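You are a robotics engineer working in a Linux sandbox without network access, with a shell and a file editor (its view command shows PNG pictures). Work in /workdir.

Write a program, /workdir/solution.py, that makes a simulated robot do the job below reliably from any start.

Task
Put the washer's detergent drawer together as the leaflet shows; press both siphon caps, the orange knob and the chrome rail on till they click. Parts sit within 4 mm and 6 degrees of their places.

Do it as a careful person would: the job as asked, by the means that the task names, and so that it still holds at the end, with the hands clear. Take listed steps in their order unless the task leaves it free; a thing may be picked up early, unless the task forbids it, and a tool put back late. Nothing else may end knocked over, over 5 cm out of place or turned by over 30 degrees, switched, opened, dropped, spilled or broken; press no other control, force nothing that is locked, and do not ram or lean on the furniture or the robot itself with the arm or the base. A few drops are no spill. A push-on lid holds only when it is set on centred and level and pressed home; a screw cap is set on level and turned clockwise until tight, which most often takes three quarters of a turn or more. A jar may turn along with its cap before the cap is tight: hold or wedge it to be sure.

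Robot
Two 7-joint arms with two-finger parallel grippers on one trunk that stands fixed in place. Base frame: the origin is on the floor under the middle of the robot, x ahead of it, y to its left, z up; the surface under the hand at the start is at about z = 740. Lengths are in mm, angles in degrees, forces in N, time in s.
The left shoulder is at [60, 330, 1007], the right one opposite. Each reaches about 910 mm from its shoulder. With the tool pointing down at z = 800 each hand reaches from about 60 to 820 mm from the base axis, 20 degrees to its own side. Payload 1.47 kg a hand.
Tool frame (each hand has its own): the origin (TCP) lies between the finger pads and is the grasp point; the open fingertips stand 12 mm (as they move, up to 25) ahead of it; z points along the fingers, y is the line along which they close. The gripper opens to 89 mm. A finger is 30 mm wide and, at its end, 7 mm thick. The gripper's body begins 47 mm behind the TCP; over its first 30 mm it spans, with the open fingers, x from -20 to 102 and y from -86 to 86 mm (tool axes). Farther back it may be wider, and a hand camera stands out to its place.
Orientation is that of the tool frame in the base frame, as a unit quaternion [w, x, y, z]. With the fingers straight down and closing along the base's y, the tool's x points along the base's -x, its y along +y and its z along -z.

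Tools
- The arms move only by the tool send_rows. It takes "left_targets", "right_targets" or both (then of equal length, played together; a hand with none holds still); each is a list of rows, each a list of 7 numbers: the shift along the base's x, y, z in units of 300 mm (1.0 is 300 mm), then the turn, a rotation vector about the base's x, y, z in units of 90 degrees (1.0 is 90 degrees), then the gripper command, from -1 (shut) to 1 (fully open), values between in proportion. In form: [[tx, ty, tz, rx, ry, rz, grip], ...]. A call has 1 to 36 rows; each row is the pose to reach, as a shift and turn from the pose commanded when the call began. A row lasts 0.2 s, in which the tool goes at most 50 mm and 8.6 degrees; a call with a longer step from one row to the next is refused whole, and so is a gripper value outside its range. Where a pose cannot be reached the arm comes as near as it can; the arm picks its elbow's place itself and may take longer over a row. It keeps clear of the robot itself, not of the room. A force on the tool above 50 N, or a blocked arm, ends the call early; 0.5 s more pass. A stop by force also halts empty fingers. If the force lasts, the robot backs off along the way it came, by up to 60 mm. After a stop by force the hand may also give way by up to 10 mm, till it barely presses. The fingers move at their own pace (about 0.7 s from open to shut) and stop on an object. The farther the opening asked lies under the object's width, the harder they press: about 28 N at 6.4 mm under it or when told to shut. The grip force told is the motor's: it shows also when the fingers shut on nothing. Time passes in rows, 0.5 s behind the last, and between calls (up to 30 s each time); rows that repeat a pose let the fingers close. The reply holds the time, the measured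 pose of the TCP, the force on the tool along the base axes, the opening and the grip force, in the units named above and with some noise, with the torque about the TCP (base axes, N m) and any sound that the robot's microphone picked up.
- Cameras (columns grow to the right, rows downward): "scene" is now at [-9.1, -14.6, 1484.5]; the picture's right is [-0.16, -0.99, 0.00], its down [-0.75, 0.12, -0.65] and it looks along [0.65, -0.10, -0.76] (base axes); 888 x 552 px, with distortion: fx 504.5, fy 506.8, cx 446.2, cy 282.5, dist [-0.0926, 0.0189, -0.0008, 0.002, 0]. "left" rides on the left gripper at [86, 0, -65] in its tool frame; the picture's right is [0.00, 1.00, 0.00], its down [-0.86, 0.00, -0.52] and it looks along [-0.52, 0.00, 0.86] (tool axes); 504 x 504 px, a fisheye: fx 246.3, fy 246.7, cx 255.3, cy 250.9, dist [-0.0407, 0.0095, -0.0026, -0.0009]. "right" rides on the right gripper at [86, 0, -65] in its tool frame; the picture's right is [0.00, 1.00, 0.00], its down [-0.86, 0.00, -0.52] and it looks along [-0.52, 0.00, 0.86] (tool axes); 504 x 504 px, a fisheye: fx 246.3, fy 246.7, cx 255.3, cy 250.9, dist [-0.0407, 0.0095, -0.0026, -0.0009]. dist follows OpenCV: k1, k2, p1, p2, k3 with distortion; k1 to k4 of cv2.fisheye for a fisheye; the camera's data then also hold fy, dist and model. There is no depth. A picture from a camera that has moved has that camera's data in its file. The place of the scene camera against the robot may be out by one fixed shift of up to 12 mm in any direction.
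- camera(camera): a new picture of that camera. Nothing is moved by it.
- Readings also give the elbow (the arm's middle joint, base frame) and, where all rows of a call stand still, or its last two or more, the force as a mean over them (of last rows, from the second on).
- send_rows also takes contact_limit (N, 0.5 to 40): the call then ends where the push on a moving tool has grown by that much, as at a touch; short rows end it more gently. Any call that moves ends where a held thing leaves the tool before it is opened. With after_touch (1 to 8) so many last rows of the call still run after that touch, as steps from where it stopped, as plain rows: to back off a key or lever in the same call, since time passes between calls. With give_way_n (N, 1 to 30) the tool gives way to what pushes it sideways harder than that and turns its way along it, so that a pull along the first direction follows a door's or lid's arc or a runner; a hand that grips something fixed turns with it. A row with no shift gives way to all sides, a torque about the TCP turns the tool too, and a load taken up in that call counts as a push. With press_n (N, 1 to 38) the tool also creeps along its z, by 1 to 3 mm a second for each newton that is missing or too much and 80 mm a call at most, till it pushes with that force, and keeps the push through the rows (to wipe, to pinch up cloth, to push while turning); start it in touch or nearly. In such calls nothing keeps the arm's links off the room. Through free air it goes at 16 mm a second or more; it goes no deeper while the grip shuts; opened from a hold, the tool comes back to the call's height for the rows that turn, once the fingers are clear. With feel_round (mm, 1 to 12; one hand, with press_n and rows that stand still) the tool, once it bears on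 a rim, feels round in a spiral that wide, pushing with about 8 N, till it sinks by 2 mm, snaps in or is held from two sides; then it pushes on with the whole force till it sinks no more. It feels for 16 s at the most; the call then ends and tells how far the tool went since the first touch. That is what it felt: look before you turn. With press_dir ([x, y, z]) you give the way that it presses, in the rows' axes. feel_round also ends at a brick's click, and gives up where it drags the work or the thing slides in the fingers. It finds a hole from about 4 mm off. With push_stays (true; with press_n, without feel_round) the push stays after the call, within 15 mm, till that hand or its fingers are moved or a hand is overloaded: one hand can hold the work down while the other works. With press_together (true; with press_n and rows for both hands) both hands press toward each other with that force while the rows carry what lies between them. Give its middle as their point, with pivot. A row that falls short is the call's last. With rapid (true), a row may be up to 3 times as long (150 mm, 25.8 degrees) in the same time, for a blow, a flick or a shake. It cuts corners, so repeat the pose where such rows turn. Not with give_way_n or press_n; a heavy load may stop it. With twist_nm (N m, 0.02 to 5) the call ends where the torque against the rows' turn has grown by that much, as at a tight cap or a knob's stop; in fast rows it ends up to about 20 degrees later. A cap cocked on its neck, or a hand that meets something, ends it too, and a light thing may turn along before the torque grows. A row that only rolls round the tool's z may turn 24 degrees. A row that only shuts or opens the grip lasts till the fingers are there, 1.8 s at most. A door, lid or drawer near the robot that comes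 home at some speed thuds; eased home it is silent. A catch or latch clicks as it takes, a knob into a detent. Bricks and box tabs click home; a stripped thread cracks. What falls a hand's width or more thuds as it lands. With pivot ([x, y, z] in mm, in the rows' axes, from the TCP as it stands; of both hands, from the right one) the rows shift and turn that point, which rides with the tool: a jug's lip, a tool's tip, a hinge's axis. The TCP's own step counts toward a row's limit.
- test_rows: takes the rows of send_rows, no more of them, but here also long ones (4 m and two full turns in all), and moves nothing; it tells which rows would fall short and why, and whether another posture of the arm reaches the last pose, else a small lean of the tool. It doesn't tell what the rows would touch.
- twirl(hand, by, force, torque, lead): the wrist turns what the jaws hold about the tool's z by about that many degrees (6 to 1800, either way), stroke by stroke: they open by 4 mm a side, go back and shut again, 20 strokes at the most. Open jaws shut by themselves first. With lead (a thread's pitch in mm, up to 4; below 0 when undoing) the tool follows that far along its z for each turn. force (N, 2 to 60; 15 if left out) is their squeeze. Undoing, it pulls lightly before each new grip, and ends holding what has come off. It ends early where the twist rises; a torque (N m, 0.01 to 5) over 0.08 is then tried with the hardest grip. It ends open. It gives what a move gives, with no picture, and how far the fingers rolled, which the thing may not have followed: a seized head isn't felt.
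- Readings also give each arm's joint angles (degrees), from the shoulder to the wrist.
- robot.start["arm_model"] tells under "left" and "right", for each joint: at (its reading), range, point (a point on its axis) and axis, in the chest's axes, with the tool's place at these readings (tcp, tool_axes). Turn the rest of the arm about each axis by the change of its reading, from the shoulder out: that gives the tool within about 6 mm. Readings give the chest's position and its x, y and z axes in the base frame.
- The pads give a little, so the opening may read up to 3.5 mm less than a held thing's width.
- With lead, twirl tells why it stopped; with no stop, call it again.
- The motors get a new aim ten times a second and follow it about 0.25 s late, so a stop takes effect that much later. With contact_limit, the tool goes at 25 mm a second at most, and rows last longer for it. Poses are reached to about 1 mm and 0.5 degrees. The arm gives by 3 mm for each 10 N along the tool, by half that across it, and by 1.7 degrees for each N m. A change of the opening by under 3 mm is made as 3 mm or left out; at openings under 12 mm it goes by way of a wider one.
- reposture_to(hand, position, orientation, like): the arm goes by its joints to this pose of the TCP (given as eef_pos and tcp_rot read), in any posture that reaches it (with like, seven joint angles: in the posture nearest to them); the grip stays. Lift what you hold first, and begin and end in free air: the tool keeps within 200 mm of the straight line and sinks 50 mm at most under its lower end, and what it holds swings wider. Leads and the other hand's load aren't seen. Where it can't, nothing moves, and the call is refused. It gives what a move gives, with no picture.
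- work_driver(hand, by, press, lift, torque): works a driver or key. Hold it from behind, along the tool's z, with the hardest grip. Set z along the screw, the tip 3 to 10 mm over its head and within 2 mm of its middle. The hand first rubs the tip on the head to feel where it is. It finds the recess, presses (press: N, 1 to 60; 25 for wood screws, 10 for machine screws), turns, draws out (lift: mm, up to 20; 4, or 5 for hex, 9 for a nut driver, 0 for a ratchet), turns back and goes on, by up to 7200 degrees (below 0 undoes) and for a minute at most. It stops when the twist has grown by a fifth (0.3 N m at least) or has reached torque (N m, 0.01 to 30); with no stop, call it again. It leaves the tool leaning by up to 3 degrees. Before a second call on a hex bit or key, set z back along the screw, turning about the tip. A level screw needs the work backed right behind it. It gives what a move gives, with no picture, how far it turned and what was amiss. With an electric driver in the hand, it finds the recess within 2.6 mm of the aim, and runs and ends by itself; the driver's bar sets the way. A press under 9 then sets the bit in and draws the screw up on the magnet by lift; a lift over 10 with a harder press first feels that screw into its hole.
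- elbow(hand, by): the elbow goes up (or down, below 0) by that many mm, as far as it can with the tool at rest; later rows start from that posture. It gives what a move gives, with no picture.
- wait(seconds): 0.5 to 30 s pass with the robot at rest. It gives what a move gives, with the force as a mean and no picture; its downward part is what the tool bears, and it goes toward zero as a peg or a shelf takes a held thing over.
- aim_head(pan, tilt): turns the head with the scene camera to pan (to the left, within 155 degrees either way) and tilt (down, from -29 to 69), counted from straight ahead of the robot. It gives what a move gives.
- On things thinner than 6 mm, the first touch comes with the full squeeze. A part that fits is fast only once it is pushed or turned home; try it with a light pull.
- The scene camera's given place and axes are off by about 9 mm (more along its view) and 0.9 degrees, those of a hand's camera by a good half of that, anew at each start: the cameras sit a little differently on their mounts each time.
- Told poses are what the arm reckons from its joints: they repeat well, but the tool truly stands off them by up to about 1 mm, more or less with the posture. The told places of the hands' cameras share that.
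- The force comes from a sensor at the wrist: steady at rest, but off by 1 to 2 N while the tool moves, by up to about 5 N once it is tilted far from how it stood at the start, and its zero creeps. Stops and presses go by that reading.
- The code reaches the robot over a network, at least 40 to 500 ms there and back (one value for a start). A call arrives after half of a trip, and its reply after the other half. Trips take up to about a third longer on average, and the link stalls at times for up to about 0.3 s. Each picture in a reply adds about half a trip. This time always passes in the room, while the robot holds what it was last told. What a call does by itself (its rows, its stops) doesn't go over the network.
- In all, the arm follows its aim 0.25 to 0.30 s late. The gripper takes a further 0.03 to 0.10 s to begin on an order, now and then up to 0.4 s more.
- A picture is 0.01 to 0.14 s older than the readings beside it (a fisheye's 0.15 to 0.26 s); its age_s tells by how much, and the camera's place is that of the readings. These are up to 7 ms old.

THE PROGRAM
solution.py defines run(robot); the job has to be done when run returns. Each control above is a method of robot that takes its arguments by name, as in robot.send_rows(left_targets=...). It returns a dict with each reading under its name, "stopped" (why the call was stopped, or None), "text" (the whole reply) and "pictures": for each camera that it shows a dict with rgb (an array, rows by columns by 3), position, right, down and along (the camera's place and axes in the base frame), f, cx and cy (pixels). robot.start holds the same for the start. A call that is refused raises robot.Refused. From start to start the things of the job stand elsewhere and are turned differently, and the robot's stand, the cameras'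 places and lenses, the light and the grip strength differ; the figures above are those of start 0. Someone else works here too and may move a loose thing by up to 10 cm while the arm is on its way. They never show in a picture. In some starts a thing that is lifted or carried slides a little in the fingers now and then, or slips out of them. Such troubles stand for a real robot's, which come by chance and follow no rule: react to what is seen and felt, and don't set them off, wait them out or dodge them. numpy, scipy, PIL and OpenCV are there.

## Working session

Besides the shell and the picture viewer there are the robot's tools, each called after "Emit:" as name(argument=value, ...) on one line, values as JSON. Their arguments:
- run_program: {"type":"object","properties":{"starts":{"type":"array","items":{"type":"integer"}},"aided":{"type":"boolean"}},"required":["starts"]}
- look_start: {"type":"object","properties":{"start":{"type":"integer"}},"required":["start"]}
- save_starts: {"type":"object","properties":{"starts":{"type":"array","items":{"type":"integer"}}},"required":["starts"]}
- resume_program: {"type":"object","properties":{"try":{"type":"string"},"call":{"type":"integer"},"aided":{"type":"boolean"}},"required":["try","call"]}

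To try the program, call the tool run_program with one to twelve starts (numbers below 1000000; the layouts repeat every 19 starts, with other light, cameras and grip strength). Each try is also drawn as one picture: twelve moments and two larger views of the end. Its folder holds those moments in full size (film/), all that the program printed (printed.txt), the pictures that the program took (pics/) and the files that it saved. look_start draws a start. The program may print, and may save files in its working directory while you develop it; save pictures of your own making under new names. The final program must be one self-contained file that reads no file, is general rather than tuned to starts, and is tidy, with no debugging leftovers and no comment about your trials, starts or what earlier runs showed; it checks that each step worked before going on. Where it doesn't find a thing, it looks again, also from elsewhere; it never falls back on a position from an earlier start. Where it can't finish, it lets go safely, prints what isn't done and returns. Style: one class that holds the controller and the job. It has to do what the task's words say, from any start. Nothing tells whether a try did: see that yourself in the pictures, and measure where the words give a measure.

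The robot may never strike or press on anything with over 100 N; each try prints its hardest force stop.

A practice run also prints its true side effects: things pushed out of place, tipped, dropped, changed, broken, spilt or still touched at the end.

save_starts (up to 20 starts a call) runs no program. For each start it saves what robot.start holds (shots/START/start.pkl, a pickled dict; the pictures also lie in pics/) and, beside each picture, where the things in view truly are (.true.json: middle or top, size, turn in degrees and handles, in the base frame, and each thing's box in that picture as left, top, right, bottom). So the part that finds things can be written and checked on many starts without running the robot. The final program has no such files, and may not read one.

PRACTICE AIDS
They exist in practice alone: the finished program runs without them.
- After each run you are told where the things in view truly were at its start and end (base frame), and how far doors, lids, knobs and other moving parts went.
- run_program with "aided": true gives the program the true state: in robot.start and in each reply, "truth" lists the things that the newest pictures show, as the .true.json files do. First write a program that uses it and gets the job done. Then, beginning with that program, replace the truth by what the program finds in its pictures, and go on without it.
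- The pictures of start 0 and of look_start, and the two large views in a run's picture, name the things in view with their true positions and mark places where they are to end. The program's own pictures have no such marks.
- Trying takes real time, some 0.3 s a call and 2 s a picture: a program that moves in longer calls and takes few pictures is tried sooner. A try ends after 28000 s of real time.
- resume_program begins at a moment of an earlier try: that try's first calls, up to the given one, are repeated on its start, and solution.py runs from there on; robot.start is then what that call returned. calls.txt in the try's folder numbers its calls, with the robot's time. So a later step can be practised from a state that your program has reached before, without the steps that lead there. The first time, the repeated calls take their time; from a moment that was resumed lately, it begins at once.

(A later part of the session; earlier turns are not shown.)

Emit:
run_program(starts=[0,1,5,6,12,14])

```text
start 0: the program ran to its end; ended at 643 s after 364 calls; force stops 0; side effects: none; picture: runs/014_start0/film.png
truly, at the start (base frame, mm): detergent drawer shell middle [677.0, -59.0, 769.0], turned -78.0 degrees; liquid gate middle [710.0, 157.0, 775.0], turned -97.0 degrees; drawer divider middle [725.0, 276.0, 775.0], turned -97.0 degrees; prewash insert middle [614.0, -249.0, 773.0], turned -99.0 degrees; softener cover middle [594.0, -383.0, 756.0], turned -9.0 degrees; drawer front panel middle [736.0, -338.0, 782.0], turned -99.0 degrees; blue siphon cap middle [664.0, 208.0, 757.0], turned -72.0 degrees; pink siphon cap middle [549.0, 155.0, 757.0], turned 85.0 degrees; release knob middle [617.0, 299.0, 752.0], turned -97.0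 degrees; chrome grip rail middle [673.0, -329.0, 751.0], turned -99.0 degrees; drawer front tray middle [658.0, -327.0, 749.0], turned -99.0 degrees; drawer insert tray middle [658.0, 223.0, 749.0], turned -97.0 degrees
truly, at the end (base frame, mm): detergent drawer shell middle [440.0, -7.0, 769.0], turned -1.0 degrees; liquid gate middle [391.0, -2.0, 775.0], turned -1.0 degrees; drawer divider middle [493.0, 13.0, 775.0], turned -1.0 degrees; prewash insert middle [493.0, -63.0, 773.0], turned -1.0 degrees; softener cover middle [442.0, -50.0, 794.0], turned -1.0 degrees; drawer front panel middle [438.0, -108.0, 782.0], turned -1.0 degrees; blue siphon cap middle [444.0, 62.0, 779.0], turned -13.0 degrees; pink siphon cap middle [493.0, 61.0, 779.0], turned -103.0 degrees; release knob middle [392.0, 80.0, 798.0], turned -55.0 degrees; chrome grip rail middle [438.0, -112.0, 822.0], turned -1.0 degrees; drawer front tray middle [658.0, -327.0, 749.0], turned -99.0 degrees; drawer insert tray middle [656.0, 225.0, 749.0], turned -98.0 degrees
0.5  1.3 46.8] [0.3 0.  0.1] slid [ 0.6  0.5 -0.4]
  277 hand knob 0.67 shell 0.91 [-0.1 -0.1] off [-0.   0.6 14.2] [-0.  -0.6  0.2] slid [ 0.1 -0.   0.5]
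  279 down True [0.1 0.1 6.3]
  279 release [0.1 0.1 6.3]
  286 touch 4 True 66.6 [-0.5  0.1  0.6]
  [287 t=516.9] heard: snap | stopped 
  287 touch 38 True 65.5 [-1.7  1.1  3.4]
== panel: call 288 t=518.8 real=811 cpu=25
  290 locate panel 0.82 [ 737.1 -337.4  782.1] x-99 z175 tilt1
  292 locate panel 0.89 [ 736.7 -337.9  782.3] x-99 z-175 tilt0
  295 close panel right [ 732.3 -337.2  823.6  -98.8    0.4    0. ] 13.5 13.7
  302 hand panel 0.80 shell 0.91 [0.5 0.6] off [-0.4 -0.5 93.2] [1.  0.2 0.1] slid [ 0.7 -0.3 -1.4]
  305 hand panel 0.81 shell 0.89 [-0.1  0.1] off [ 0.9 -0.7 52.2] [-0.9 -0.   0.5] slid [0.1 0.6 0.3]
  307 down True [ 0.3  0.7 46.8]
  310 hand panel 0.84 shell 0.89 [0. 0.] off [-2.2 -0.7 51.7] [ 0.2  0.8 -0.4] slid [-1.2  0.   0.4]
  313 hand panel 0.79 shell 0.9 [0.1 0. ] off [ 0.9 -0.2 51.7] [-0.2 -0.4  0.1] slid [0.7 0.1 0.2]
  316 down True [ 0.8 -0.9  0.6]
  316 release [ 0.8 -0.9  0.6]
  323 touch 4 True 81.0 [0.3 0.5 0.3]
== rail: call 324 t=576.3 real=915 cpu=27
  326 locate rail 0.72 [ 672.7 -327.   751. ] x81 z-9 tilt0
  328 locate rail 0.87 [ 673.8 -327.8  750.9] x83 z-10 tilt0
  331 locate rail 0.91 [ 673.3 -327.5  750.7] x81 z28 tilt0
  334 close rail right [ 673.3 -327.5  773.9  -98.9   -0.1   -0. ] 22 22.1
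  340 hand rail 0.85 shell 0.89 [ 0.  -0.4] off [ 1.3  0.2 23.4] [-0.8  1.  -0.1] slid [ 1.2  0.2 -1.6]
  343 hand rail 0.88 shell 0.92 [-0.   0.1] off [ 0.6  0.3 14.9] [ 1.7 -0.  -0.4] slid [ 0.9 -0.6 -0.8]
  346 hand rail 0.88 shell 0.93 [-0. -0.] off [ 0.9 -0.1 13.3] [-0.6  0.3  0.2] slid [0.  0.3 0.8]
  348 down True [-0.4  0.8  2.2]
  348 release [-0.4  0.8  2.2]
  354 touch 4 True 90.4 [0.3 0.2 1.2]
  [355 t=623.7] heard: snap | stopped 
  355 touch 38 True 89.1 [0.1 0.7 0.9]
== inspect: call 356 t=625.6 real=1009 cpu=30
  inspect blue cap 0.84 [ 1.3 -0.6  0.3] [ 0.1 -1.9  0.2]
  inspect pink cap 0.75 [ 0.6 -0.6  0.4] [ 0.3 -0.1 -0.1]
  inspect gate 0.73 [ 2.7 -0.3  1.3] [-0.6 -1.7 -1.7]
  inspect divider 0.37 [ 1.4  1.9 -0.1] [-0.6  0.3 -1. ]
  inspect insert 0.79 [1.  0.3 0. ] [ 1.2 -0.   0.7]
  inspect cover 0.78 [ 0.3 -0.9 -0.5] [ 0.8 -0.8 -1.1]
  inspect knob 0.64 [-0.4 -0.1  0.7] [-1.5 -0.4 -0. ]
  inspect panel 0.84 [0.4 2.1 0.6] [ 0.3 -0.1 -0.2]
  inspect rail 0.82 [0.2 0.8 0.8] [ 1.2 -0.4  0. ]
The drawer is put together.
end t=642.7 real=1031 cpu=31

start 1: the program ran to its end; ended at 964 s after 469 calls; force stops 0; side effects: none; picture: runs/014_start1/film.png
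truly, at the start (base frame, mm): detergent drawer shell middle [604.0, -41.0, 769.0], turned -75.0 degrees; liquid gate middle [662.0, 162.0, 775.0], turned -86.0 degrees; drawer divider middle [655.0, 281.0, 775.0], turned -86.0 degrees; prewash insert middle [557.0, -243.0, 773.0], turned -85.0 degrees; softener cover middle [568.0, -378.0, 756.0], turned 5.0 degrees; drawer front panel middle [696.0, -302.0, 782.0], turned -85.0 degrees; blue siphon cap middle [501.0, 221.0, 757.0], turned 78.0 degrees; pink siphon cap middle [563.0, 137.0, 757.0], turned 114.0 degrees; release knob middle [544.0, 285.0, 752.0], turned -86.0 degrees; chrome grip rail middle [633.0, -307.0, 751.0], turned -85.0 degrees; drawer insert tray middle [598.0, 218.0, 749.0], turned -86.0 degrees; drawer front tray middle [618.0, -308.0, 749.0], turned -85.0 degrees
truly, at the end (base frame, mm): detergent drawer shell middle [364.0, -9.0, 769.0], turned 1.0 degrees; liquid gate middle [314.0, -6.0, 775.0], turned 1.0 degrees; drawer divider middle [416.0, 12.0, 775.0], turned 1.0 degrees; prewash insert middle [418.0, -66.0, 773.0], turned 0.0 degrees; softener cover middle [367.0, -53.0, 794.0], turned 1.0 degrees; drawer front panel middle [366.0, -112.0, 782.0], turned 1.0 degrees; blue siphon cap middle [366.0, 60.0, 779.0], turned -10.0 degrees; pink siphon cap middle [416.0, 60.0, 779.0], turned 14.0 degrees; release knob middle [314.0, 76.0, 798.0], turned -40.0 degrees; chrome grip rail middle [366.0, -115.0, 822.0], turned 0.0 degrees; drawer front tray middle [617.0, -308.0, 749.0], turned -85.0 degrees; drawer insert tray middle [599.0, 216.0, 749.0], turned -85.0 degrees; hand towel middle [566.0, -709.0, 1173.0], its own corners [[445.0, -712.0, 1045.0], [684.0, -719.0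, 1047.0], [682.0, -696.0, 1055.0], [448.0, -701.0, 1056.0]], 6% lying open
 z-27 tilt0
  358 locate knob 0.96 [542.4 281.1 752.6] x156 z-27 tilt0
  361 close knob left [542.4 281.1 773.6   0.6   0.   -0. ] 24 23.9
  368 hand knob 0.85 shell 0.89 [ 0.8 -0.2] off [-0.4  2.5 47.3] [ 1.5 -1.2  0.2] slid [ 2.5 -0.4 -1.6]
  371 hand knob 0.72 shell 0.77 [-0.2  0.1] off [ 0.7  0.5 14.5] [ 0.6 -0.8 -0. ] slid [-0.1 -0.3 -0. ]
  373 down True [ 0.8 -0.1  3. ]
  373 release [ 0.8 -0.1  3. ]
  378 refit 0.96 [-0.2 -2.2]
  380 touch 4 True 66.9 [-0.1  0.8  0.3]
  [381 t=820.1] heard: snap | stopped 
  381 touch 38 True 65.6 [-1.   1.3  1.6]
== panel: call 382 t=822.0 real=1323 cpu=37
  384 locate panel 0.71 [ 697.1 -301.5  782.3] x-85 z-177 tilt0
  386 locate panel 0.83 [ 696.4 -301.5  782.4] x-85 z-171 tilt0
  388 locate panel 0.63 [ 697.  -302.3  782.5] x-85 z-71 tilt0
  391 close panel right [ 692.9 -302.6  823.9  -85.2   -0.    -0. ] 13.5 13.6
  398 hand panel 0.81 shell 0.78 [1.3 0.5] off [-1.8 -1.4 92.8] [ 0.2 -0.1 -0.2] slid [-0.7  0.9 -1. ]
  401 hand panel 0.81 shell 0.73 [-0.2  0.1] off [ 0.1  0.1 52.1] [-0.  -0.2 -0.1] slid [-0.3 -0.  -0. ]
  403 down True [0.7 0.7 1.5]
  403 release [0.7 0.7 1.5]
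  410 touch 4 True 80.9 [-0.3 -0.2  1.1]
== rail: call 411 t=883.8 real=1431 cpu=44
  413 locate rail 0.75 [ 632.4 -306.2  751.3] x96 z-15 tilt0
  415 locate rail 0.77 [ 632.7 -306.8  751.2] x95 z-170 tilt0
  418 locate rail 0.85 [ 632.5 -305.7  750.9] x95 z151 tilt0
  421 close rail right [ 632.4 -305.7  774.1  -85.     0.1   -0. ] 22 22.1
  427 hand rail 0.85 shell 0.88 [ 0.5 -0.6] off [ 0.7 -1.2 23.8] [ 0.4 -0.4  0.5] slid [ 0.9  1.2 -1.3]
  430 hand rail 0.86 shell 0.83 [0.  0.1] off [ 0.2  0.4 13.7] [0.8 0.3 0. ] slid [-0.3 -0.1  0. ]
  432 down True [0.5 0.8 2.6]
  432 release [0.5 0.8 2.6]
  438 touch 4 True 90.3 [-0.6 -0.5  0.8]
  [439 t=933.1] heard: snap | stopped 
  439 touch 38 True 89.0 [-0.2 -0.3  1. ]
== inspect: call 440 t=935.1 real=1520 cpu=47
  448 touch 4 True 66.3 [ 0.   0.7 -0.7]
  inspect blue cap 0.84 [-0.2  0.4  0.6] [-0.3  0.7  0. ]
  inspect pink cap 0.79 [0.4 0.1 0.7] [-0.3  0.2 -0. ]
  inspect gate 0.67 [3.6 0.9 1.3] [ 0.3 -2.4 -0.6]
  inspect divider 0.46 [ 0.7  0.6 -5.5] [ 0.  -0.4  0.3]
  inspect insert 0.80 [-0.1  0.   0.2] [ 1.4  0.5 -0.4]
  inspect cover 0.84 [ 0.1 -0.1 -0.4] [ 0.6 -0.  -0.7]
  inspect knob 0.73 [ 0.3 -0.1  0.4] [-1.3  0.2  0.1]
  inspect panel 0.86 [1.4 1.8 0.6] [ 0.8 -0.1 -0.1]
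  inspect rail 0.77 [1.5 1.3 0.3] [ 4.6 -0.3 -0.5]
The drawer is put together.
end t=964.2 real=1561 cpu=48

start 5: the program ran to its end; ended at 735 s after 356 calls; force stops 0; side effects: none; picture: runs/014_start5/film.png
truly, at the start (base frame, mm): detergent drawer shell middle [686.0, -68.0, 769.0], turned -91.0 degrees; liquid gate middle [779.0, 124.0, 775.0], turned -80.0 degrees; drawer divider middle [758.0, 242.0, 775.0], turned -80.0 degrees; prewash insert middle [663.0, -269.0, 773.0], turned -95.0 degrees; softener cover middle [651.0, -403.0, 756.0], turned -5.0 degrees; drawer front panel middle [790.0, -350.0, 782.0], turned -95.0 degrees; blue siphon cap middle [644.0, 111.0, 756.0], turned -22.0 degrees; pink siphon cap middle [629.0, 178.0, 757.0], turned -122.0 degrees; release knob middle [648.0, 233.0, 752.0], turned -80.0 degrees; chrome grip rail middle [726.0, -344.0, 751.0], turned -95.0 degrees; drawer front tray middle [711.0, -343.0, 749.0], turned -95.0 degrees
truly, at the end (base frame, mm): detergent drawer shell middle [446.0, -9.0, 769.0], turned 0.0 degrees; liquid gate middle [396.0, -5.0, 775.0], turned 0.0 degrees; drawer divider middle [498.0, 12.0, 775.0], turned 0.0 degrees; prewash insert middle [498.0, -65.0, 773.0], turned -1.0 degrees; softener cover middle [449.0, -52.0, 794.0], turned 0.0 degrees; drawer front panel middle [447.0, -112.0, 782.0], turned 0.0 degrees; blue siphon cap middle [448.0, 60.0, 779.0], turned -162.0 degrees; pink siphon cap middle [497.0, 60.0, 779.0], turned -11.0 degrees; release knob middle [395.0, 77.0, 798.0], turned -35.0 degrees; chrome grip rail middle [447.0, -116.0, 822.0], turned 0.0 degrees; drawer front tray middle [716.0, -343.0, 749.0], turned -95.0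 degrees; drawer insert tray middle [709.0, 171.0, 749.0], turned -79.0 degrees
0.9  0.1  2. ]
== knob: call 260 t=550.0 real=825 cpu=23
  262 locate knob 0.94 [646.2 229.8 752.3] x11 z64 tilt0
  265 locate knob 0.96 [646.3 229.3 752.3] x18 z57 tilt0
  268 close knob left [646.3 229.3 773.3   2.8  -0.   -0. ] 24 23.5
  275 hand knob 0.76 shell 0.72 [-1.4 -0.3] off [ 2.8  1.4 45.4] [ 1.3 -1.3 -0.1] slid [ 1.3 -0.   0. ]
  278 hand knob 0.65 shell 0.69 [0.3 0.7] off [-0.1  0.7 15.1] [ 0.8 -0.9 -0.5] slid [ 0.4 -0.7 -0.2]
  [280 t=588.6] heard: snap | stopped 
  280 down True [0.2 0.  0.9]
  280 release [0.2 0.  0.9]
  285 refit 0.95 [-0.8 -3. ]
  287 touch 4 True 65.6 [-1.4  1.2  0.4]
== panel: call 288 t=603.7 real=917 cpu=24
  290 locate panel 0.85 [ 791.1 -349.6  781.6] x-95 z172 tilt0
  292 locate panel 0.82 [ 790.8 -348.9  781.8] x-95 z28 tilt0
  294 locate panel 0.81 [ 791.  -349.5  782. ] x-95 z-29 tilt0
  297 close panel right [ 785.4 -349.   823.2  -94.7    5.9   -0. ] 13.5 14.0
  304 hand panel 0.84 shell 0.73 [1.  1.4] off [-1.7 -3.2 93.4] [-0.9 -0.  -0.5] slid [ 0.1  1.5 -1.3]
  307 hand panel 0.82 shell 0.73 [-0.2  0.6] off [ 0.2 -1.6 51.2] [-0.4 -0.   0.5] slid [-0.3  1.2  0.7]
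  309 down True [ 1.1 -0.4  0.7]
  309 release [ 1.1 -0.4  0.7]
  316 touch 4 True 80.8 [-0.4  0.3  0.5]
== rail: call 317 t=662.9 real=1022 cpu=26
  319 locate rail 0.74 [ 730.1 -343.8  750.9] x84 z-13 tilt0
  321 locate rail 0.79 [ 732.1 -344.3  750.7] x86 z-174 tilt0
  324 locate rail 0.89 [ 731.3 -343.7  750.5] x85 z180 tilt0
  327 close rail right [ 731.3 -343.7  773.6  -94.7    0.1    0. ] 22 22.1
  333 hand rail 0.89 shell 0.8 [-1.1 -0.9] off [ 1.2 -0.2 21.7] [ 0.4 -1.   0.4] slid [-0.8  0.7  0.7]
  336 hand rail 0.87 shell 0.81 [ 0.1 -0.1] off [-0.3  0.5 13.7] [ 0.2  1.3 -0.7] slid [0.5 0.3 0.3]
  338 down True [1.1 0.2 1.9]
  338 release [1.1 0.2 1.9]
  344 touch 4 True 90.2 [0.1 0.3 0.2]
  [345 t=715.3] heard: snap | stopped 
  345 touch 38 True 89.1 [-0.7  0.2  2.4]
== inspect: call 346 t=717.3 real=1119 cpu=28
  inspect blue cap 0.74 [1.4 0.1 0.2] [ 0.1 -2.1 -0.3]
  inspect pink cap 0.70 [ 0.4 -0.2 -0.1] [ 1.2 -0.2 -0.2]
  inspect gate 0.61 [2.3 0.9 0.8] [-0.2 -0.2  0.1]
  inspect divider 0.55 [0.9 0.3 1. ] [ 1.2  1.  -0.5]
  inspect insert 0.64 [ 1.6  1.1 -0.8] [ 0.7  0.6 -2. ]
  inspect cover 0.64 [ 0.7  0.4 -0.8] [ 0.6 -0.6 -1.9]
  inspect knob 0.70 [0.4 0.5 0.6] [-0.3 -0.3 -0.1]
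  inspect panel 0.78 [2.6 2.1 0.1] [1.4 0.  0.1]
  inspect rail 0.75 [2.1 0.3 0.2] [ 1.8  0.1 -0. ]
The drawer is put together.
end t=734.5 real=1140 cpu=29

start 6: the program ran to its end; ended at 639 s after 360 calls; force stops 0; side effects: none; picture: runs/014_start6/film.png
truly, at the start (base frame, mm): detergent drawer shell middle [576.0, -14.0, 769.0], turned 82.0 degrees; liquid gate middle [661.0, 172.0, 775.0], turned -90.0 degrees; drawer divider middle [661.0, 292.0, 775.0], turned -90.0 degrees; prewash insert middle [553.0, -207.0, 773.0], turned -84.0 degrees; softener cover middle [568.0, -342.0, 756.0], turned 6.0 degrees; drawer front panel middle [694.0, -262.0, 782.0], turned -84.0 degrees; blue siphon cap middle [521.0, 204.0, 757.0], turned 124.0 degrees; pink siphon cap middle [574.0, 250.0, 757.0], turned 14.0 degrees; release knob middle [551.0, 302.0, 752.0], turned -90.0 degrees; chrome grip rail middle [630.0, -269.0, 751.0], turned -84.0 degrees; drawer insert tray middle [601.0, 232.0, 749.0], turned -90.0 degrees
truly, at the end (base frame, mm): detergent drawer shell middle [346.0, -10.0, 769.0], turned 0.0 degrees; liquid gate middle [297.0, -7.0, 775.0], turned 0.0 degrees; drawer divider middle [399.0, 11.0, 775.0], turned 0.0 degrees; prewash insert middle [400.0, -66.0, 773.0], turned 1.0 degrees; softener cover middle [349.0, -55.0, 794.0], turned 0.0 degrees; drawer front panel middle [347.0, -113.0, 782.0], turned 0.0 degrees; blue siphon cap middle [349.0, 59.0, 779.0], turned -11.0 degrees; pink siphon cap middle [399.0, 59.0, 779.0], turned -11.0 degrees; release knob middle [297.0, 75.0, 798.0], turned -60.0 degrees; chrome grip rail middle [347.0, -116.0, 822.0], turned 0.0 degrees; drawer front tray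 middle [615.0, -271.0, 749.0], turned -84.0 degrees; drawer insert tray middle [601.0, 232.0, 749.0], turned -90.0 degrees; hand towel middle [566.0, -709.0, 1173.0], its own corners [[445.0, -712.0, 1045.0], [684.0, -719.0, 1047.0], [682.0, -696.0, 1055.0], [448.0, -701.0, 1056.0]], 6% lying open
269 hand knob 0.65 shell 0.82 [0.6 0. ] off [ 0.3  0.9 13.6] [ 0.1 -0.9 -0. ] slid [1.  0.4 1.2]
  271 down True [ 0.4 -0.2  8.6]
  274 hand knob 0.69 shell 0.8 [ 0.1 -0.4] off [ 0.6  1.4 15.5] [ 8.5 -8.4  0.1] slid [ 1.3 -0.5 -0.1]
  277 hand knob 0.60 shell 0.82 [0.4 0.5] off [-0.7  0.1 15. ] [-0.9  0.8  0.2] slid [ 0.1  0.2 -0.9]
  280 down True [-0.5 -0.1 11. ]
  283 hand knob 0.62 shell 0.81 [ 0.2 -0.3] off [-0.6 -0.1 14.5] [-0.8  0.8  0.1] slid [-0.2 -0.1  0.2]
  [286 t=499.2] heard: snap | stopped 
  286 down True [-0.   0.9  1.5]
  286 release [-0.   0.9  1.5]
  293 touch 4 True 65.6 [1.1 0.  0.4]
== panel: call 294 t=512.0 real=828 cpu=25
  296 locate panel 0.67 [ 694.8 -262.5  782.3] x-84 z-112 tilt0
  298 locate panel 0.81 [ 694.1 -262.8  782.4] x-84 z-19 tilt0
  300 locate panel 0.63 [ 694.9 -262.9  782.4] x-84 z-45 tilt0
  303 close panel right [ 690.8 -263.4  823.8  -83.9   -0.    -0. ] 13.5 13.7
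  310 hand panel 0.80 shell 0.84 [1.1 0.6] off [-2.  -1.7 92.5] [-0.1  0.1 -0. ] slid [-0.2  0.9 -0.9]
  313 hand panel 0.80 shell 0.82 [0.  0.1] off [ 0.5 -0.3 52. ] [-0.5 -0.4 -0. ] slid [ 0.1  0.3 -0.1]
  315 down True [0.8 0.6 1.2]
  315 release [0.8 0.6 1.2]
  322 touch 4 True 80.7 [-0.3 -0.2  0.5]
== rail: call 323 t=574.1 real=939 cpu=35
  325 locate rail 0.62 [ 630.7 -268.4  751.2] x97 z-107 tilt0
  327 locate rail 0.72 [ 631.1 -268.6  751.2] x97 z-162 tilt0
  330 locate rail 0.81 [ 630.9 -270.4  751.4] x96 z-84 tilt0
  333 close rail right [ 630.9 -270.4  771.6  -83.7    0.     0. ] 22 22.1
  339 hand rail 0.84 shell 0.83 [ 0.  -0.1] off [-0.9 -0.2 22.3] [1.2 0.4 0.2] slid [-0.6  0.2 -0.2]
  342 hand rail 0.86 shell 0.85 [0.  0.1] off [ 0.7  1.  13.5] [0.8 0.2 0. ] slid [ 0.4 -0.3  0.3]
  344 down True [0.4 0.5 2.7]
  344 release [0.4 0.5 2.7]
  350 touch 4 True 90.4 [ 0.  -0.2  0. ]
  [351 t=621.0] heard: snap | stopped 
  351 touch 38 True 88.8 [-0.3 -0.4  1.6]
== inspect: call 352 t=622.8 real=1032 cpu=39
  inspect blue cap 0.85 [ 0.2 -0.2  0.7] [-0.3 -0.3 -0.1]
  inspect pink cap 0.81 [ 0.  -0.2  0.7] [ 0.4  0.1 -0.4]
  inspect gate 0.63 [ 4.4 -1.2  1.5] [-1.8 -3.1  0.5]
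  inspect divider 0.52 [0.3 0.5 1.4] [0.2 0.2 0.1]
  inspect insert 0.82 [0.  0.2 0.3] [0.8 0.7 1.4]
  inspect cover 0.87 [ 0.3 -1.6 -0.3] [ 0.4 -0.3 -1.4]
  inspect knob 0.59 [ 0.  -0.1  0.9] [-1.1 -0.1  0.1]
  inspect panel 0.84 [1.  1.6 0.5] [ 1.1 -0.   0.1]
  inspect rail 0.71 [ 1.3 -0.   0.8] [ 0.2 -0.   0. ]
The drawer is put together.
end t=638.6 real=1052 cpu=40

start 12: the program ran to its end; ended at 573 s after 236 calls; force stops 0; side effects: none; picture: runs/014_start12/film.png
truly, at the start (base frame, mm): detergent drawer shell middle [667.0, -39.0, 769.0], turned -68.0 degrees; liquid gate middle [772.0, 173.0, 775.0], turned -90.0 degrees; drawer divider middle [773.0, 293.0, 775.0], turned -90.0 degrees; prewash insert middle [655.0, -243.0, 773.0], turned -86.0 degrees; softener cover middle [664.0, -378.0, 756.0], turned 4.0 degrees; drawer front panel middle [793.0, -304.0, 782.0], turned -86.0 degrees; blue siphon cap middle [705.0, 153.0, 757.0], turned -100.0 degrees; pink siphon cap middle [627.0, 217.0, 757.0], turned -178.0 degrees; release knob middle [663.0, 303.0, 752.0], turned -90.0 degrees; chrome grip rail middle [729.0, -308.0, 751.0], turned -86.0 degrees; drawer front tray middle [714.0, -309.0, 749.0], turned -86.0 degrees; drawer insert tray middle [712.0, 233.0, 749.0], turned -90.0 degrees
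truly, at the end (base frame, mm): detergent drawer shell middle [442.0, -8.0, 769.0], turned 0.0 degrees; liquid gate middle [772.0, 173.0, 775.0], turned -90.0 degrees; drawer divider middle [773.0, 293.0, 775.0], turned -90.0 degrees; prewash insert middle [655.0, -243.0, 773.0], turned -86.0 degrees; softener cover middle [664.0, -378.0, 756.0], turned 4.0 degrees; drawer front panel middle [793.0, -304.0, 782.0], turned -86.0 degrees; blue siphon cap middle [437.0, 216.0, 767.0], turned 11.0 degrees; pink siphon cap middle [627.0, 220.0, 757.0], turned 93.0 degrees; release knob middle [663.0, 303.0, 752.0], turned -90.0 degrees; chrome grip rail middle [729.0, -308.0, 751.0], turned -86.0 degrees; drawer front tray middle [714.0, -309.0, 749.0], turned -86.0 degrees; drawer insert tray middle [712.0, 233.0, 749.0], turned -90.0 degrees; hand towel middle [666.0, -709.0, 1173.0], its own corners [[545.0, -712.0, 1045.0], [784.0, -719.0, 1047.0], [782.0, -696.0, 1055.0], [548.0, -701.0, 1056.0]], 6% lying open
446.2] left hand out of reach, approached as far as the arm can: row 6 (row 6: joint 6, 7 at its end (1 is at the shoulder); short by 17.0 mm and 3.0 degrees)[30.5, 49.4, -34.3, 72.5, -154.8, -94.6, 175.3]
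Setback: the left hand does not reach that far.
  [164 t=449.2] left hand out of reach, approached as far as the arm can: row 5 (row 5: joint 5, 6, 7 at its end (1 is at the shoulder); short by 18.0 mm and 0.0 degrees)[7.6, 34.8, -12.2, 79.5, -175.2, -94.8, 175.3]
  172 large shell 0.97 [441.4   1.  741.3] 0
== inspect: call 172 t=474.5 real=802 cpu=21
  [174 t=481.9] left hand out of reach, approached as far as the arm can: row 6 (row 6: joint 6, 7 at its end (1 is at the shoulder); short by 15.0 mm and 2.0 degrees)[30.7, 49.7, -34.6, 72.4, -154.5, -94.6, 175.0]
Setback: the left hand does not reach that far.
  [176 t=484.8] left hand out of reach, approached as far as the arm can: row 5 (row 5: joint 5, 6, 7 at its end (1 is at the shoulder); short by 16.0 mm and 0.0 degrees)[7.6, 34.7, -12.3, 79.6, -175.1, -94.9, 175.0]
  184 large shell 0.97 [441.4   1.2 741.3] 0
== inspect: call 184 t=510.1 real=868 cpu=23
  [186 t=517.6] left hand out of reach, approached as far as the arm can: row 6 (row 6: joint 6, 7 at its end (1 is at the shoulder); short by 12.0 mm and 2.0 degrees)[30.7, 50.1, -34.2, 72.1, -154.4, -94.6, 175.3]
Setback: the left hand does not reach that far.
  [188 t=520.5] left hand out of reach, approached as far as the arm can: row 5 (row 5: joint 5, 6, 7 at its end (1 is at the shoulder); short by 17.0 mm and 0.0 degrees)[7.6, 34.7, -11.9, 79.7, -175.2, -94.9, 175.3]
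  196 large shell 0.96 [441.8   1.1 741.3] 0
== inspect: call 196 t=545.7 real=935 cpu=25
  [198 t=553.1] left hand out of reach, approached as far as the arm can: row 6 (row 6: joint 6, 7 at its end (1 is at the shoulder); short by 15.0 mm and 2.0 degrees)[30.4, 49.7, -34.2, 72.2, -154.5, -94.7, 174.9]
Setback: the left hand does not reach that far.
  [199 t=554.1] left hand out of reach, approached as far as the arm can: row 1 (row 1: joint 6, 7 at its end (1 is at the shoulder); short by 29.0 mm and 5.0 degrees)[30.5, 50.2, -34.2, 72.1, -154.3, -94.9, 175.0]
  [204 t=566.6] left hand out of reach, approached as far as the arm can: row 6 (row 6: joint 5, 6 at its end (1 is at the shoulder); short by 32.0 mm and 0.0 degrees)[6.8, 35.0, -13.7, 79.9, -175.2, -94.8, 172.7]
Not done: blue cap, pink cap, gate, divider, insert, cover, knob, panel, rail.
end t=572.7 real=976 cpu=25

start 14: the program ran to its end; ended at 402 s after 203 calls; force stops 0; side effects: none; picture: runs/014_start14/film.png
truly, at the start (base frame, mm): detergent drawer shell middle [630.0, 0.0, 769.0], turned 91.0 degrees; liquid gate middle [665.0, 222.0, 775.0], turned -94.0 degrees; drawer divider middle [674.0, 341.0, 775.0], turned -94.0 degrees; prewash insert middle [560.0, -169.0, 773.0], turned -96.0 degrees; softener cover middle [545.0, -303.0, 756.0], turned -6.0 degrees; drawer front panel middle [686.0, -253.0, 782.0], turned -96.0 degrees; blue siphon cap middle [510.0, 299.0, 757.0], turned -110.0 degrees; pink siphon cap middle [630.0, 315.0, 757.0], turned -134.0 degrees; release knob middle [565.0, 359.0, 752.0], turned -94.0 degrees; chrome grip rail middle [622.0, -246.0, 751.0], turned -96.0 degrees; drawer insert tray middle [609.0, 286.0, 749.0], turned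 -94.0 degrees
truly, at the end (base frame, mm): detergent drawer shell middle [392.0, -2.0, 769.0], turned 0.0 degrees; liquid gate middle [665.0, 222.0, 775.0], turned -94.0 degrees; drawer divider middle [674.0, 341.0, 775.0], turned -94.0 degrees; prewash insert middle [560.0, -169.0, 773.0], turned -96.0 degrees; softener cover middle [545.0, -303.0, 756.0], turned -6.0 degrees; drawer front panel middle [686.0, -253.0, 782.0], turned -96.0 degrees; blue siphon cap middle [394.0, 67.0, 779.0], turned 17.0 degrees; pink siphon cap middle [632.0, 313.0, 757.0], turned -44.0 degrees; release knob middle [565.0, 359.0, 752.0], turned -94.0 degrees; chrome grip rail middle [622.0, -246.0, 751.0], turned -96.0 degrees; drawer insert tray middle [609.0, 286.0, 749.0], turned -94.0 degrees; drawer front tray middle [607.0, -245.0, 749.0], turned -96.0 degrees; hand towel middle [566.0, -658.0, 1173.0], its own corners [[445.0, -662.0, 1045.0], [684.0, -669.0, 1047.0], [682.0, -646.0, 1055.0], [448.0, -651.0, 1056.0]], 6% lying open
1.1] heard: snap | stopped 
  85 touch 38 True 66.3 [0.2 1.7 2.2]
== pink cap: call 86 t=172.9 real=252 cpu=10
  89 locate pink cap 0.81 [632.2 314.3 759. ] x4 z46 tilt89
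  92 locate pink cap 0.85 [631.9 313.4 759.4] x-2 z46 tilt88
Setback: there is no room to take the pink cap.
  99 large shell 0.98 [390.6   6.6 739.8] 0
  101 locate pink cap 0.86 [632.3 313.9 760. ] x-9 z46 tilt89
  104 locate pink cap 0.97 [631.5 314.6 759.6] x15 z47 tilt87
  108 locate pink cap 0.86 [632.5 313.8 760. ] x-6 z45 tilt88
Setback: there is no room to take the pink cap.
  115 large shell 0.98 [390.8   6.2 739.8] 0
  117 locate pink cap 0.86 [632.4 314.2 760.6] x-15 z45 tilt89
Setback: there is no room to take the pink cap.
  123 large shell 0.98 [390.9   6.  739.8] 0
  125 locate pink cap 0.86 [632.4 314.2 761. ] x-24 z46 tilt90
Setback: there is no room to take the pink cap.
  131 large shell 0.98 [390.6   6.4 739.8] 0
  133 locate pink cap 0.86 [631.9 313.8 761.4] x-53 z45 tilt90
Setback: there is no room to take the pink cap.
  139 large shell 0.97 [390.6   6.5 739.8] 0
  141 locate pink cap 0.86 [632.1 314.  761.9] x-56 z45 tilt90
Setback: there is no room to take the pink cap.
== inspect: call 141 t=278.0 real=388 cpu=23
  inspect blue cap 0.83 [-1.2 -0.2  0.7] [0.2 1.7 0.4]
  147 locate pink cap 0.86 [632.1 314.  762.3] x-84 z46 tilt91
Setback: there is no room to take the pink cap.
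  153 large shell 0.98 [390.8   6.5 739.8] 0
  155 locate pink cap 0.86 [632.1 314.  762.6] x-97 z46 tilt91
Setback: there is no room to take the pink cap.
  161 large shell 0.98 [390.9   6.1 739.8] 0
  163 locate pink cap 0.86 [632.  313.5 762.9] x-108 z46 tilt91
Setback: there is no room to take the pink cap.
  169 large shell 0.98 [390.3   6.9 739.8] 0
  171 locate pink cap 0.85 [632.3 313.7 763.3] x-98 z45 tilt90
Setback: there is no room to take the pink cap.
  177 large shell 0.97 [390.9   6.  739.8] 0
  179 locate pink cap 0.86 [632.3 313.8 763.6] x-113 z46 tilt91
  182 locate pink cap 0.86 [631.7 311.9 762.9] x-121 z46 tilt94
Setback: there is no room to take the pink cap.
  189 large shell 0.98 [390.3   6.3 739.8] 0
  191 locate pink cap 0.86 [632.9 313.8 763.4] x-117 z46 tilt93
  194 locate pink cap 0.87 [631.6 316.  762.3] x-99 z45 tilt92
Setback: there is no room to take the pink cap.
== inspect: call 194 t=383.1 real=522 cpu=36
  inspect blue cap 0.83 [-1.1 -0.1  0.5] [0.2 1.5 0.2]
Not done: pink cap, gate, divider, insert, cover, knob, panel, rail.
end t=402.2 real=543 cpu=36
```

View /workdir/runs/014_start0/film.png

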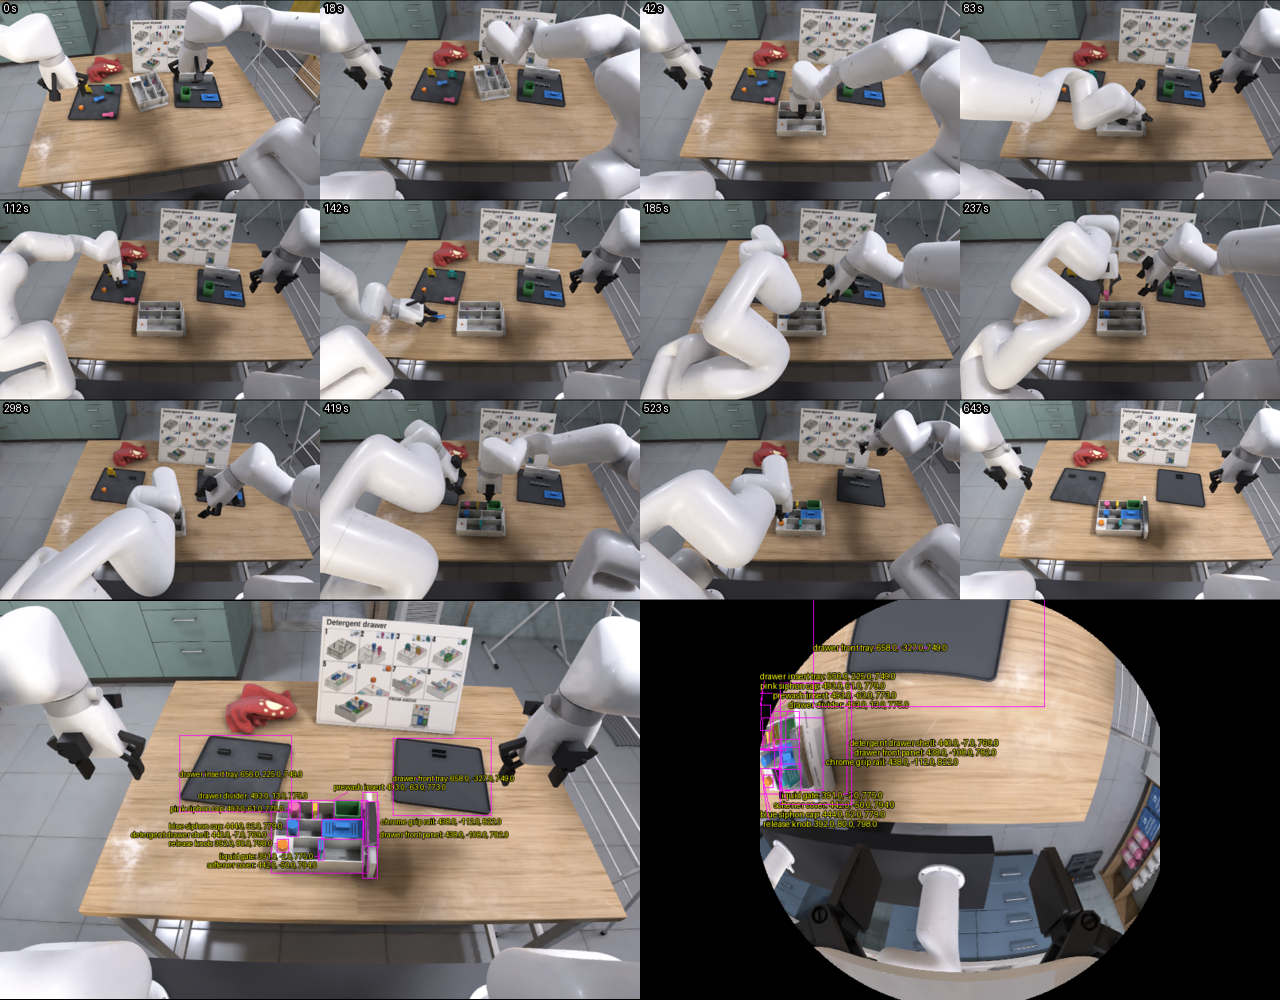

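```bash
cd /workdir
cut -c1-250 runs/014_start12/printed.txt | grep -v -E '^(left_|right_|chest|head pan|left j|right j|    )' | head -42
```

```text
  6 large shell 0.97 [675.9 -23.6 740. ] -68
  6 large left tray 0.73 [712.6 258.  740. ] 0
  6 large right tray 0.66 [ 736.2 -299.6  740. ] 94
  8 large shell 0.95 [677.7 -36.3 740. ] -68
  cal right [-4.15  2.2  10.38 -0.11  0.64  0.49] [674.69 -34.52 740.     0.     0.   -68.12]
  18 touch 4 True 29.9 [ 0.4  0.1 -2.4]
  22 large shell 0.97 [442.5   2.1 740. ] -1
  25 touch 3 True 51.3 [ 0.7 -0.1  0. ]
  cal right [-2.81  3.08  8.81 -0.09  0.42  0.04] [441.37   1.55 741.3    0.     0.    -0.2 ]
  cal left [-0.49  5.22 -8.12 -0.26 -0.1   0.7 ] [441.86   2.21 741.3    0.     0.    -0.65]
== blue cap: call 43 t=99.0 real=135 cpu=8
  45 locate blue cap 0.97 [704.2 153.9 758. ] x65 z79 tilt87
  48 locate blue cap 0.96 [705.5 153.1 757.8] x50 z79 tilt89
  51 close blue cap left [707.9 164.9 776.9  78.7  -0.  -24. ] 26 26.0
  63 locate blue cap 0.93 [442.1 191.6 753.4] x-4 z99 tilt89
  66 close blue cap left [437.4 219.8 770.3 -80.6   0.  -55. ] 26 25.7
  [70 t=161.9] left hand out of reach, approached as far as the arm can: row 8 (row 8: joint 1, 5 at its end (1 is at the shoulder); short by 3.0 mm and 2.0 degrees)[173.3, -13.5, -151.8, 115.8, -176.4, -36.4, 150.4]
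Setback: the left hand does not reach that far.
  82 large shell 0.97 [441.5   1.1 741.3] 0
  [84 t=205.7] left hand out of reach, approached as far as the arm can: row 7 (row 7: joint 6, 7 at its end (1 is at the shoulder); short by 21.0 mm and 2.0 degrees)[43.9, 49.5, -48.2, 73.7, -145.1, -94.7, 175.4]
Setback: the left hand does not reach that far.
  95 large shell 0.98 [441.7   1.1 741.3] 0
  [97 t=246.6] left hand out of reach, approached as far as the arm can: row 7 (row 7: joint 6, 7 at its end (1 is at the shoulder); short by 21.0 mm and 2.0 degrees)[44.0, 49.7, -48.5, 73.8, -144.9, -94.8, 175.1]
Setback: the left hand does not reach that far.
  108 large shell 0.97 [441.7   1.1 741.3] 0
  [110 t=287.3] left hand out of reach, approached as far as the arm can: row 7 (row 7: joint 6, 7 at its end (1 is at the shoulder); short by 21.0 mm and 2.0 degrees)[44.2, 49.4, -48.4, 74.0, -145.2, -94.6, 175.2]
Setback: the left hand does not reach that far.
  121 large shell 0.98 [441.6   1.1 741.3] 0
  [123 t=328.5] left hand out of reach, approached as far as the arm can: row 7 (row 7: joint 6, 7 at its end (1 is at the shoulder); short by 21.0 mm and 2.0 degrees)[44.0, 49.6, -48.3, 73.8, -145.1, -94.8, 175.2]
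Setback: the left hand does not reach that far.
  134 large shell 0.96 [441.7   1.1 741.3] 0
  [136 t=369.9] left hand out of reach, approached as far as the arm can: row 7 (row 7: joint 6, 7 at its end (1 is at the shoulder); short by 21.0 mm and 2.0 degrees)[43.9, 49.5, -48.0, 73.7, -145.4, -94.7, 175.4]
Setback: the left hand does not reach that far.
== inspect: call 136 t=369.9 real=598 cpu=17
  [137 t=371.1] left hand out of reach, approached as far as the arm can: row 2 (row 2: joint 6, 7 at its end (1 is at the shoulder); short by 13.0 mm and 4.0 degrees)[41.5, 49.9, -45.0, 73.2, -146.8, -94.6, 175.8]
Setback: the left hand does not reach that far.
  148 large shell 0.97 [441.5   1.2 741.3] 0
== inspect: call 148 t=403.4 real=663 cpu=18
  [150 t=410.6] left hand out of reach, approached as far as the arm can: row 6 (row 6: joint 6, 7 at its end (1 is at the shoulder); short by 15.0 mm and 3.0 degrees)[29.9, 49.7, -33.4, 72.1, -154.8, -94.7, 175.1]
Setback: the left hand does not reach that far.
  [152 t=413.6] left hand out of reach, approached as far as the arm can: row 5 (row 5: joint 5, 6, 7 at its end (1 is at the shoulder); short by 19.0 mm and 0.0 degrees)[7.1, 34.9, -11.3, 79.6, -175.1, -94.7, 175.1]
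  160 large shell 0.97 [441.5   1.2 741.3] 0
```

```bash
cd /workdir && for s in 0 1 5 6; do echo "### $s"; cut -c1-200 runs/014_start$s/printed.txt | grep -E 'Setback|reach|left the tool|^==|cal |down .*(True|False)|thud' | sed 's/ real=.*//' | tr '\n' '~' | sed 's/~  \([0-9]* down\)/ \1/g' | tr '~' '\n'; done
```

```text
### 0
  cal right [ 4.4  -1.97 11.9  -0.38  0.26  0.35] [685.85 -55.41 740.     0.     0.   -78.98]
  cal right [ 4.37 -2.48 11.25 -0.33  0.31 -0.3 ] [436.95   1.44 740.2    0.     0.     0.18]
  cal left [-4.34  5.18  4.94 -0.38 -0.05 -0.27] [436.62   0.64 740.2    0.     0.     0.13]
== blue cap: call 42 t=89.8 79 down True [0.2 0.2 0.7]
== pink cap: call 87 t=175.8 127 down True [ 0.2 -0.4  1.4]
== gate: call 136 t=264.2 155 down True [ 1.5 -0.8  1.3]
== divider: call 163 t=310.1 191 down True [0.9 0.4 1.1]
== insert: call 199 t=367.6 220 down False [0.3 0.3 2.2]
== cover: call 229 t=424.8 249 down True [0.4 0.6 0.6]
== knob: call 257 t=467.7 279 down True [0.1 0.1 6.3]
== panel: call 288 t=518.8 307 down True [ 0.3  0.7 46.8] 316 down True [ 0.8 -0.9  0.6]
== rail: call 324 t=576.3 348 down True [-0.4  0.8  2.2]
== inspect: call 356 t=625.6
### 1
  cal right [-2.19 -1.05  0.34 -0.45  0.24  0.82] [612.38 -38.75 740.     0.     0.   -75.48]
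  cal right [-2.05 -1.02 -0.23 -0.48  0.24  0.12] [360.19   0.3  740.4    0.     0.     0.26]
  cal left [-0.15 -1.52 -3.67 -0.15 -0.59  0.37] [359.81   0.32 740.4    0.     0.    -0.11]
== blue cap: call 43 t=96.2 77 down False [0.1 0.  1.9]
== pink cap: call 86 t=186.6
  [116 t=256.2] left hand out of reach, approached as far as the arm can: row 16 (row 16: joint 6, 7 at its end (1 is at the shoulder); short by 8.0 mm and 6.0 degrees)[54.9, 57.0, -50.7, 70.3, -138.8
Setback: the left hand does not reach that far.
  [130 t=298.6] left hand out of reach, approached as far as the arm can: row 8 (row 8: joint 6, 7 at its end (1 is at the shoulder); short by 40.0 mm and 4.0 degrees)[50.0, 50.4, -52.3, 78.6, -141.8,
Setback: the left hand does not reach that far.
  [143 t=338.9] left hand out of reach, approached as far as the arm can: row 8 (row 8: joint 6, 7 at its end (1 is at the shoulder); short by 41.0 mm and 4.0 degrees)[49.9, 50.1, -52.1, 78.6, -142.1,
Setback: the left hand does not reach that far.
  [156 t=379.0] left hand out of reach, approached as far as the arm can: row 8 (row 8: joint 6, 7 at its end (1 is at the shoulder); short by 41.0 mm and 4.0 degrees)[50.0, 50.4, -52.6, 78.8, -141.5,
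Setback: the left hand does not reach that far.
  [169 t=419.5] left hand out of reach, approached as far as the arm can: row 8 (row 8: joint 6, 7 at its end (1 is at the shoulder); short by 41.0 mm and 4.0 degrees)[49.3, 49.7, -51.0, 78.6, -142.6,
Setback: the left hand does not reach that far.
  [182 t=459.6] left hand out of reach, approached as far as the arm can: row 8 (row 8: joint 6, 7 at its end (1 is at the shoulder); short by 38.0 mm and 4.0 degrees)[49.7, 50.3, -51.5, 78.3, -142.1,
Setback: the left hand does not reach that far.
== inspect: call 182 t=459.6
  [190 t=474.9] left hand out of reach, approached as far as the arm can: row 6 (row 6: joint 6, 7 at its end (1 is at the shoulder); short by 9.0 mm and 9.0 degrees)[58.2, 52.7, -69.0, 107.6, -126.1,
Setback: the left hand does not reach that far.
  [191 t=476.5] left hand out of reach, approached as far as the arm can: row 4 (row 4: joint 6, 7 at its end (1 is at the shoulder); short by 10.0 mm and 0.0 degrees)[39.6, 41.7, -60.1, 99.8, -142.1,
== inspect: call 196 t=489.2 222 down True [0.1 0.2 1.5]
== gate: call 231 t=551.8 250 down True [ 0.6 -0.9  0.7]
== divider: call 258 t=600.5 279 down True [ 1.3 -0.1 -0. ]
== insert: call 287 t=654.3 308 down False [-0.  -0.4  1.9]
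== cover: call 317 t=714.7 345 down True [-0.1  0.8 -0.5]
== knob: call 353 t=769.6 373 down True [ 0.8 -0.1  3. ]
== panel: call 382 t=822.0 403 down True [0.7 0.7 1.5]
== rail: call 411 t=883.8 432 down True [0.5 0.8 2.6]
== inspect: call 440 t=935.1
### 5
  cal right [-4.93 -1.91  3.49  0.02  0.75  0.16] [695.95 -68.12 740.    -0.    -0.   -90.61]
  cal right [-4.2  -2.76  3.38 -0.22  0.67  0.18] [441.92   0.41 740.1    0.     0.    -0.19]
  cal left [-1.96 -3.25  0.09  0.07 -0.32 -0.05] [439.97  -0.9  740.1    0.     0.    -0.55]
== blue cap: call 43 t=102.8
  [70 t=167.7] left hand out of reach, approached as far as the arm can: row 16 (row 16: joint 6, 7 at its end (1 is at the shoulder); short by 7.0 mm and 5.0 degrees)[51.7, 60.4, -53.5, 61.8, -135.6,
Setback: the left hand does not reach that far.
  [77 t=188.8] heard: thud | stopped in row 13 (left hand): the held thing left the tool; the commanded pose is now the measured one
Setback: the blue cap slipped out of the fingers. 103 down True [ 0.  -0.   1.8]
== pink cap: call 112 t=262.2 132 down True [-0.1 -0.1  0.7]
== gate: call 140 t=316.9 161 down True [ 1.4 -0.   1.3]
== divider: call 169 t=378.2 190 down True [ 0.9 -1.   0.8]
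== insert: call 198 t=435.2 220 down False [0.2 0.2 4.1]
== cover: call 229 t=497.4 252 down True [0.4 0.1 0.6]
== knob: call 260 t=550.0 280 down True [0.2 0.  0.9]
== panel: call 288 t=603.7 309 down True [ 1.1 -0.4  0.7]
== rail: call 317 t=662.9 338 down True [1.1 0.2 1.9]
== inspect: call 346 t=717.3
### 6
  cal right [-2.36 -4.53 -3.89  0.13 -0.04  0.42] [568.1  -13.82 740.     0.     0.    81.92]
  cal right [-2.16 -5.31 -3.88 -0.18 -0.09  0.02] [344.6    0.42 740.3    0.     0.     0.18]
  cal left [  2.24   2.89 -10.94   0.24   0.04   0.68] [343.43   0.4  740.3    0.     0.     0.01]
== blue cap: call 43 t=91.5
  [62 t=133.6] left hand out of reach, approached as far as the arm can: row 3 (row 3: joint 4 at its end (1 is at the shoulder); short by 1.0 mm and 3.0 degrees)[55.1, -68.8, -58.4, 180.9, -90.7, 48.
Setback: the left hand does not reach that far. 88 down False [-0.  -0.4  2.1]
== pink cap: call 97 t=201.0 120 down True [-0.2  0.   1.2]
== gate: call 129 t=252.6 148 down True [ 1.1 -0.7  0.8]
== divider: call 156 t=298.2 178 down True [ 0.5 -0.5  0.1]
== insert: call 186 t=347.0 208 down False [ 0.8 -0.3  1.9]
== cover: call 217 t=405.6 243 down True [1.  1.4 1.7]
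== knob: call 251 t=451.7 271 down True [ 0.4 -0.2  8.6] 280 down True [-0.5 -0.1 11. ] 286 down True [-0.   0.9  1.5]
== panel: call 294 t=512.0 315 down True [0.8 0.6 1.2]
== rail: call 323 t=574.1 344 down True [0.4 0.5 2.7]
== inspect: call 352 t=622.8
```

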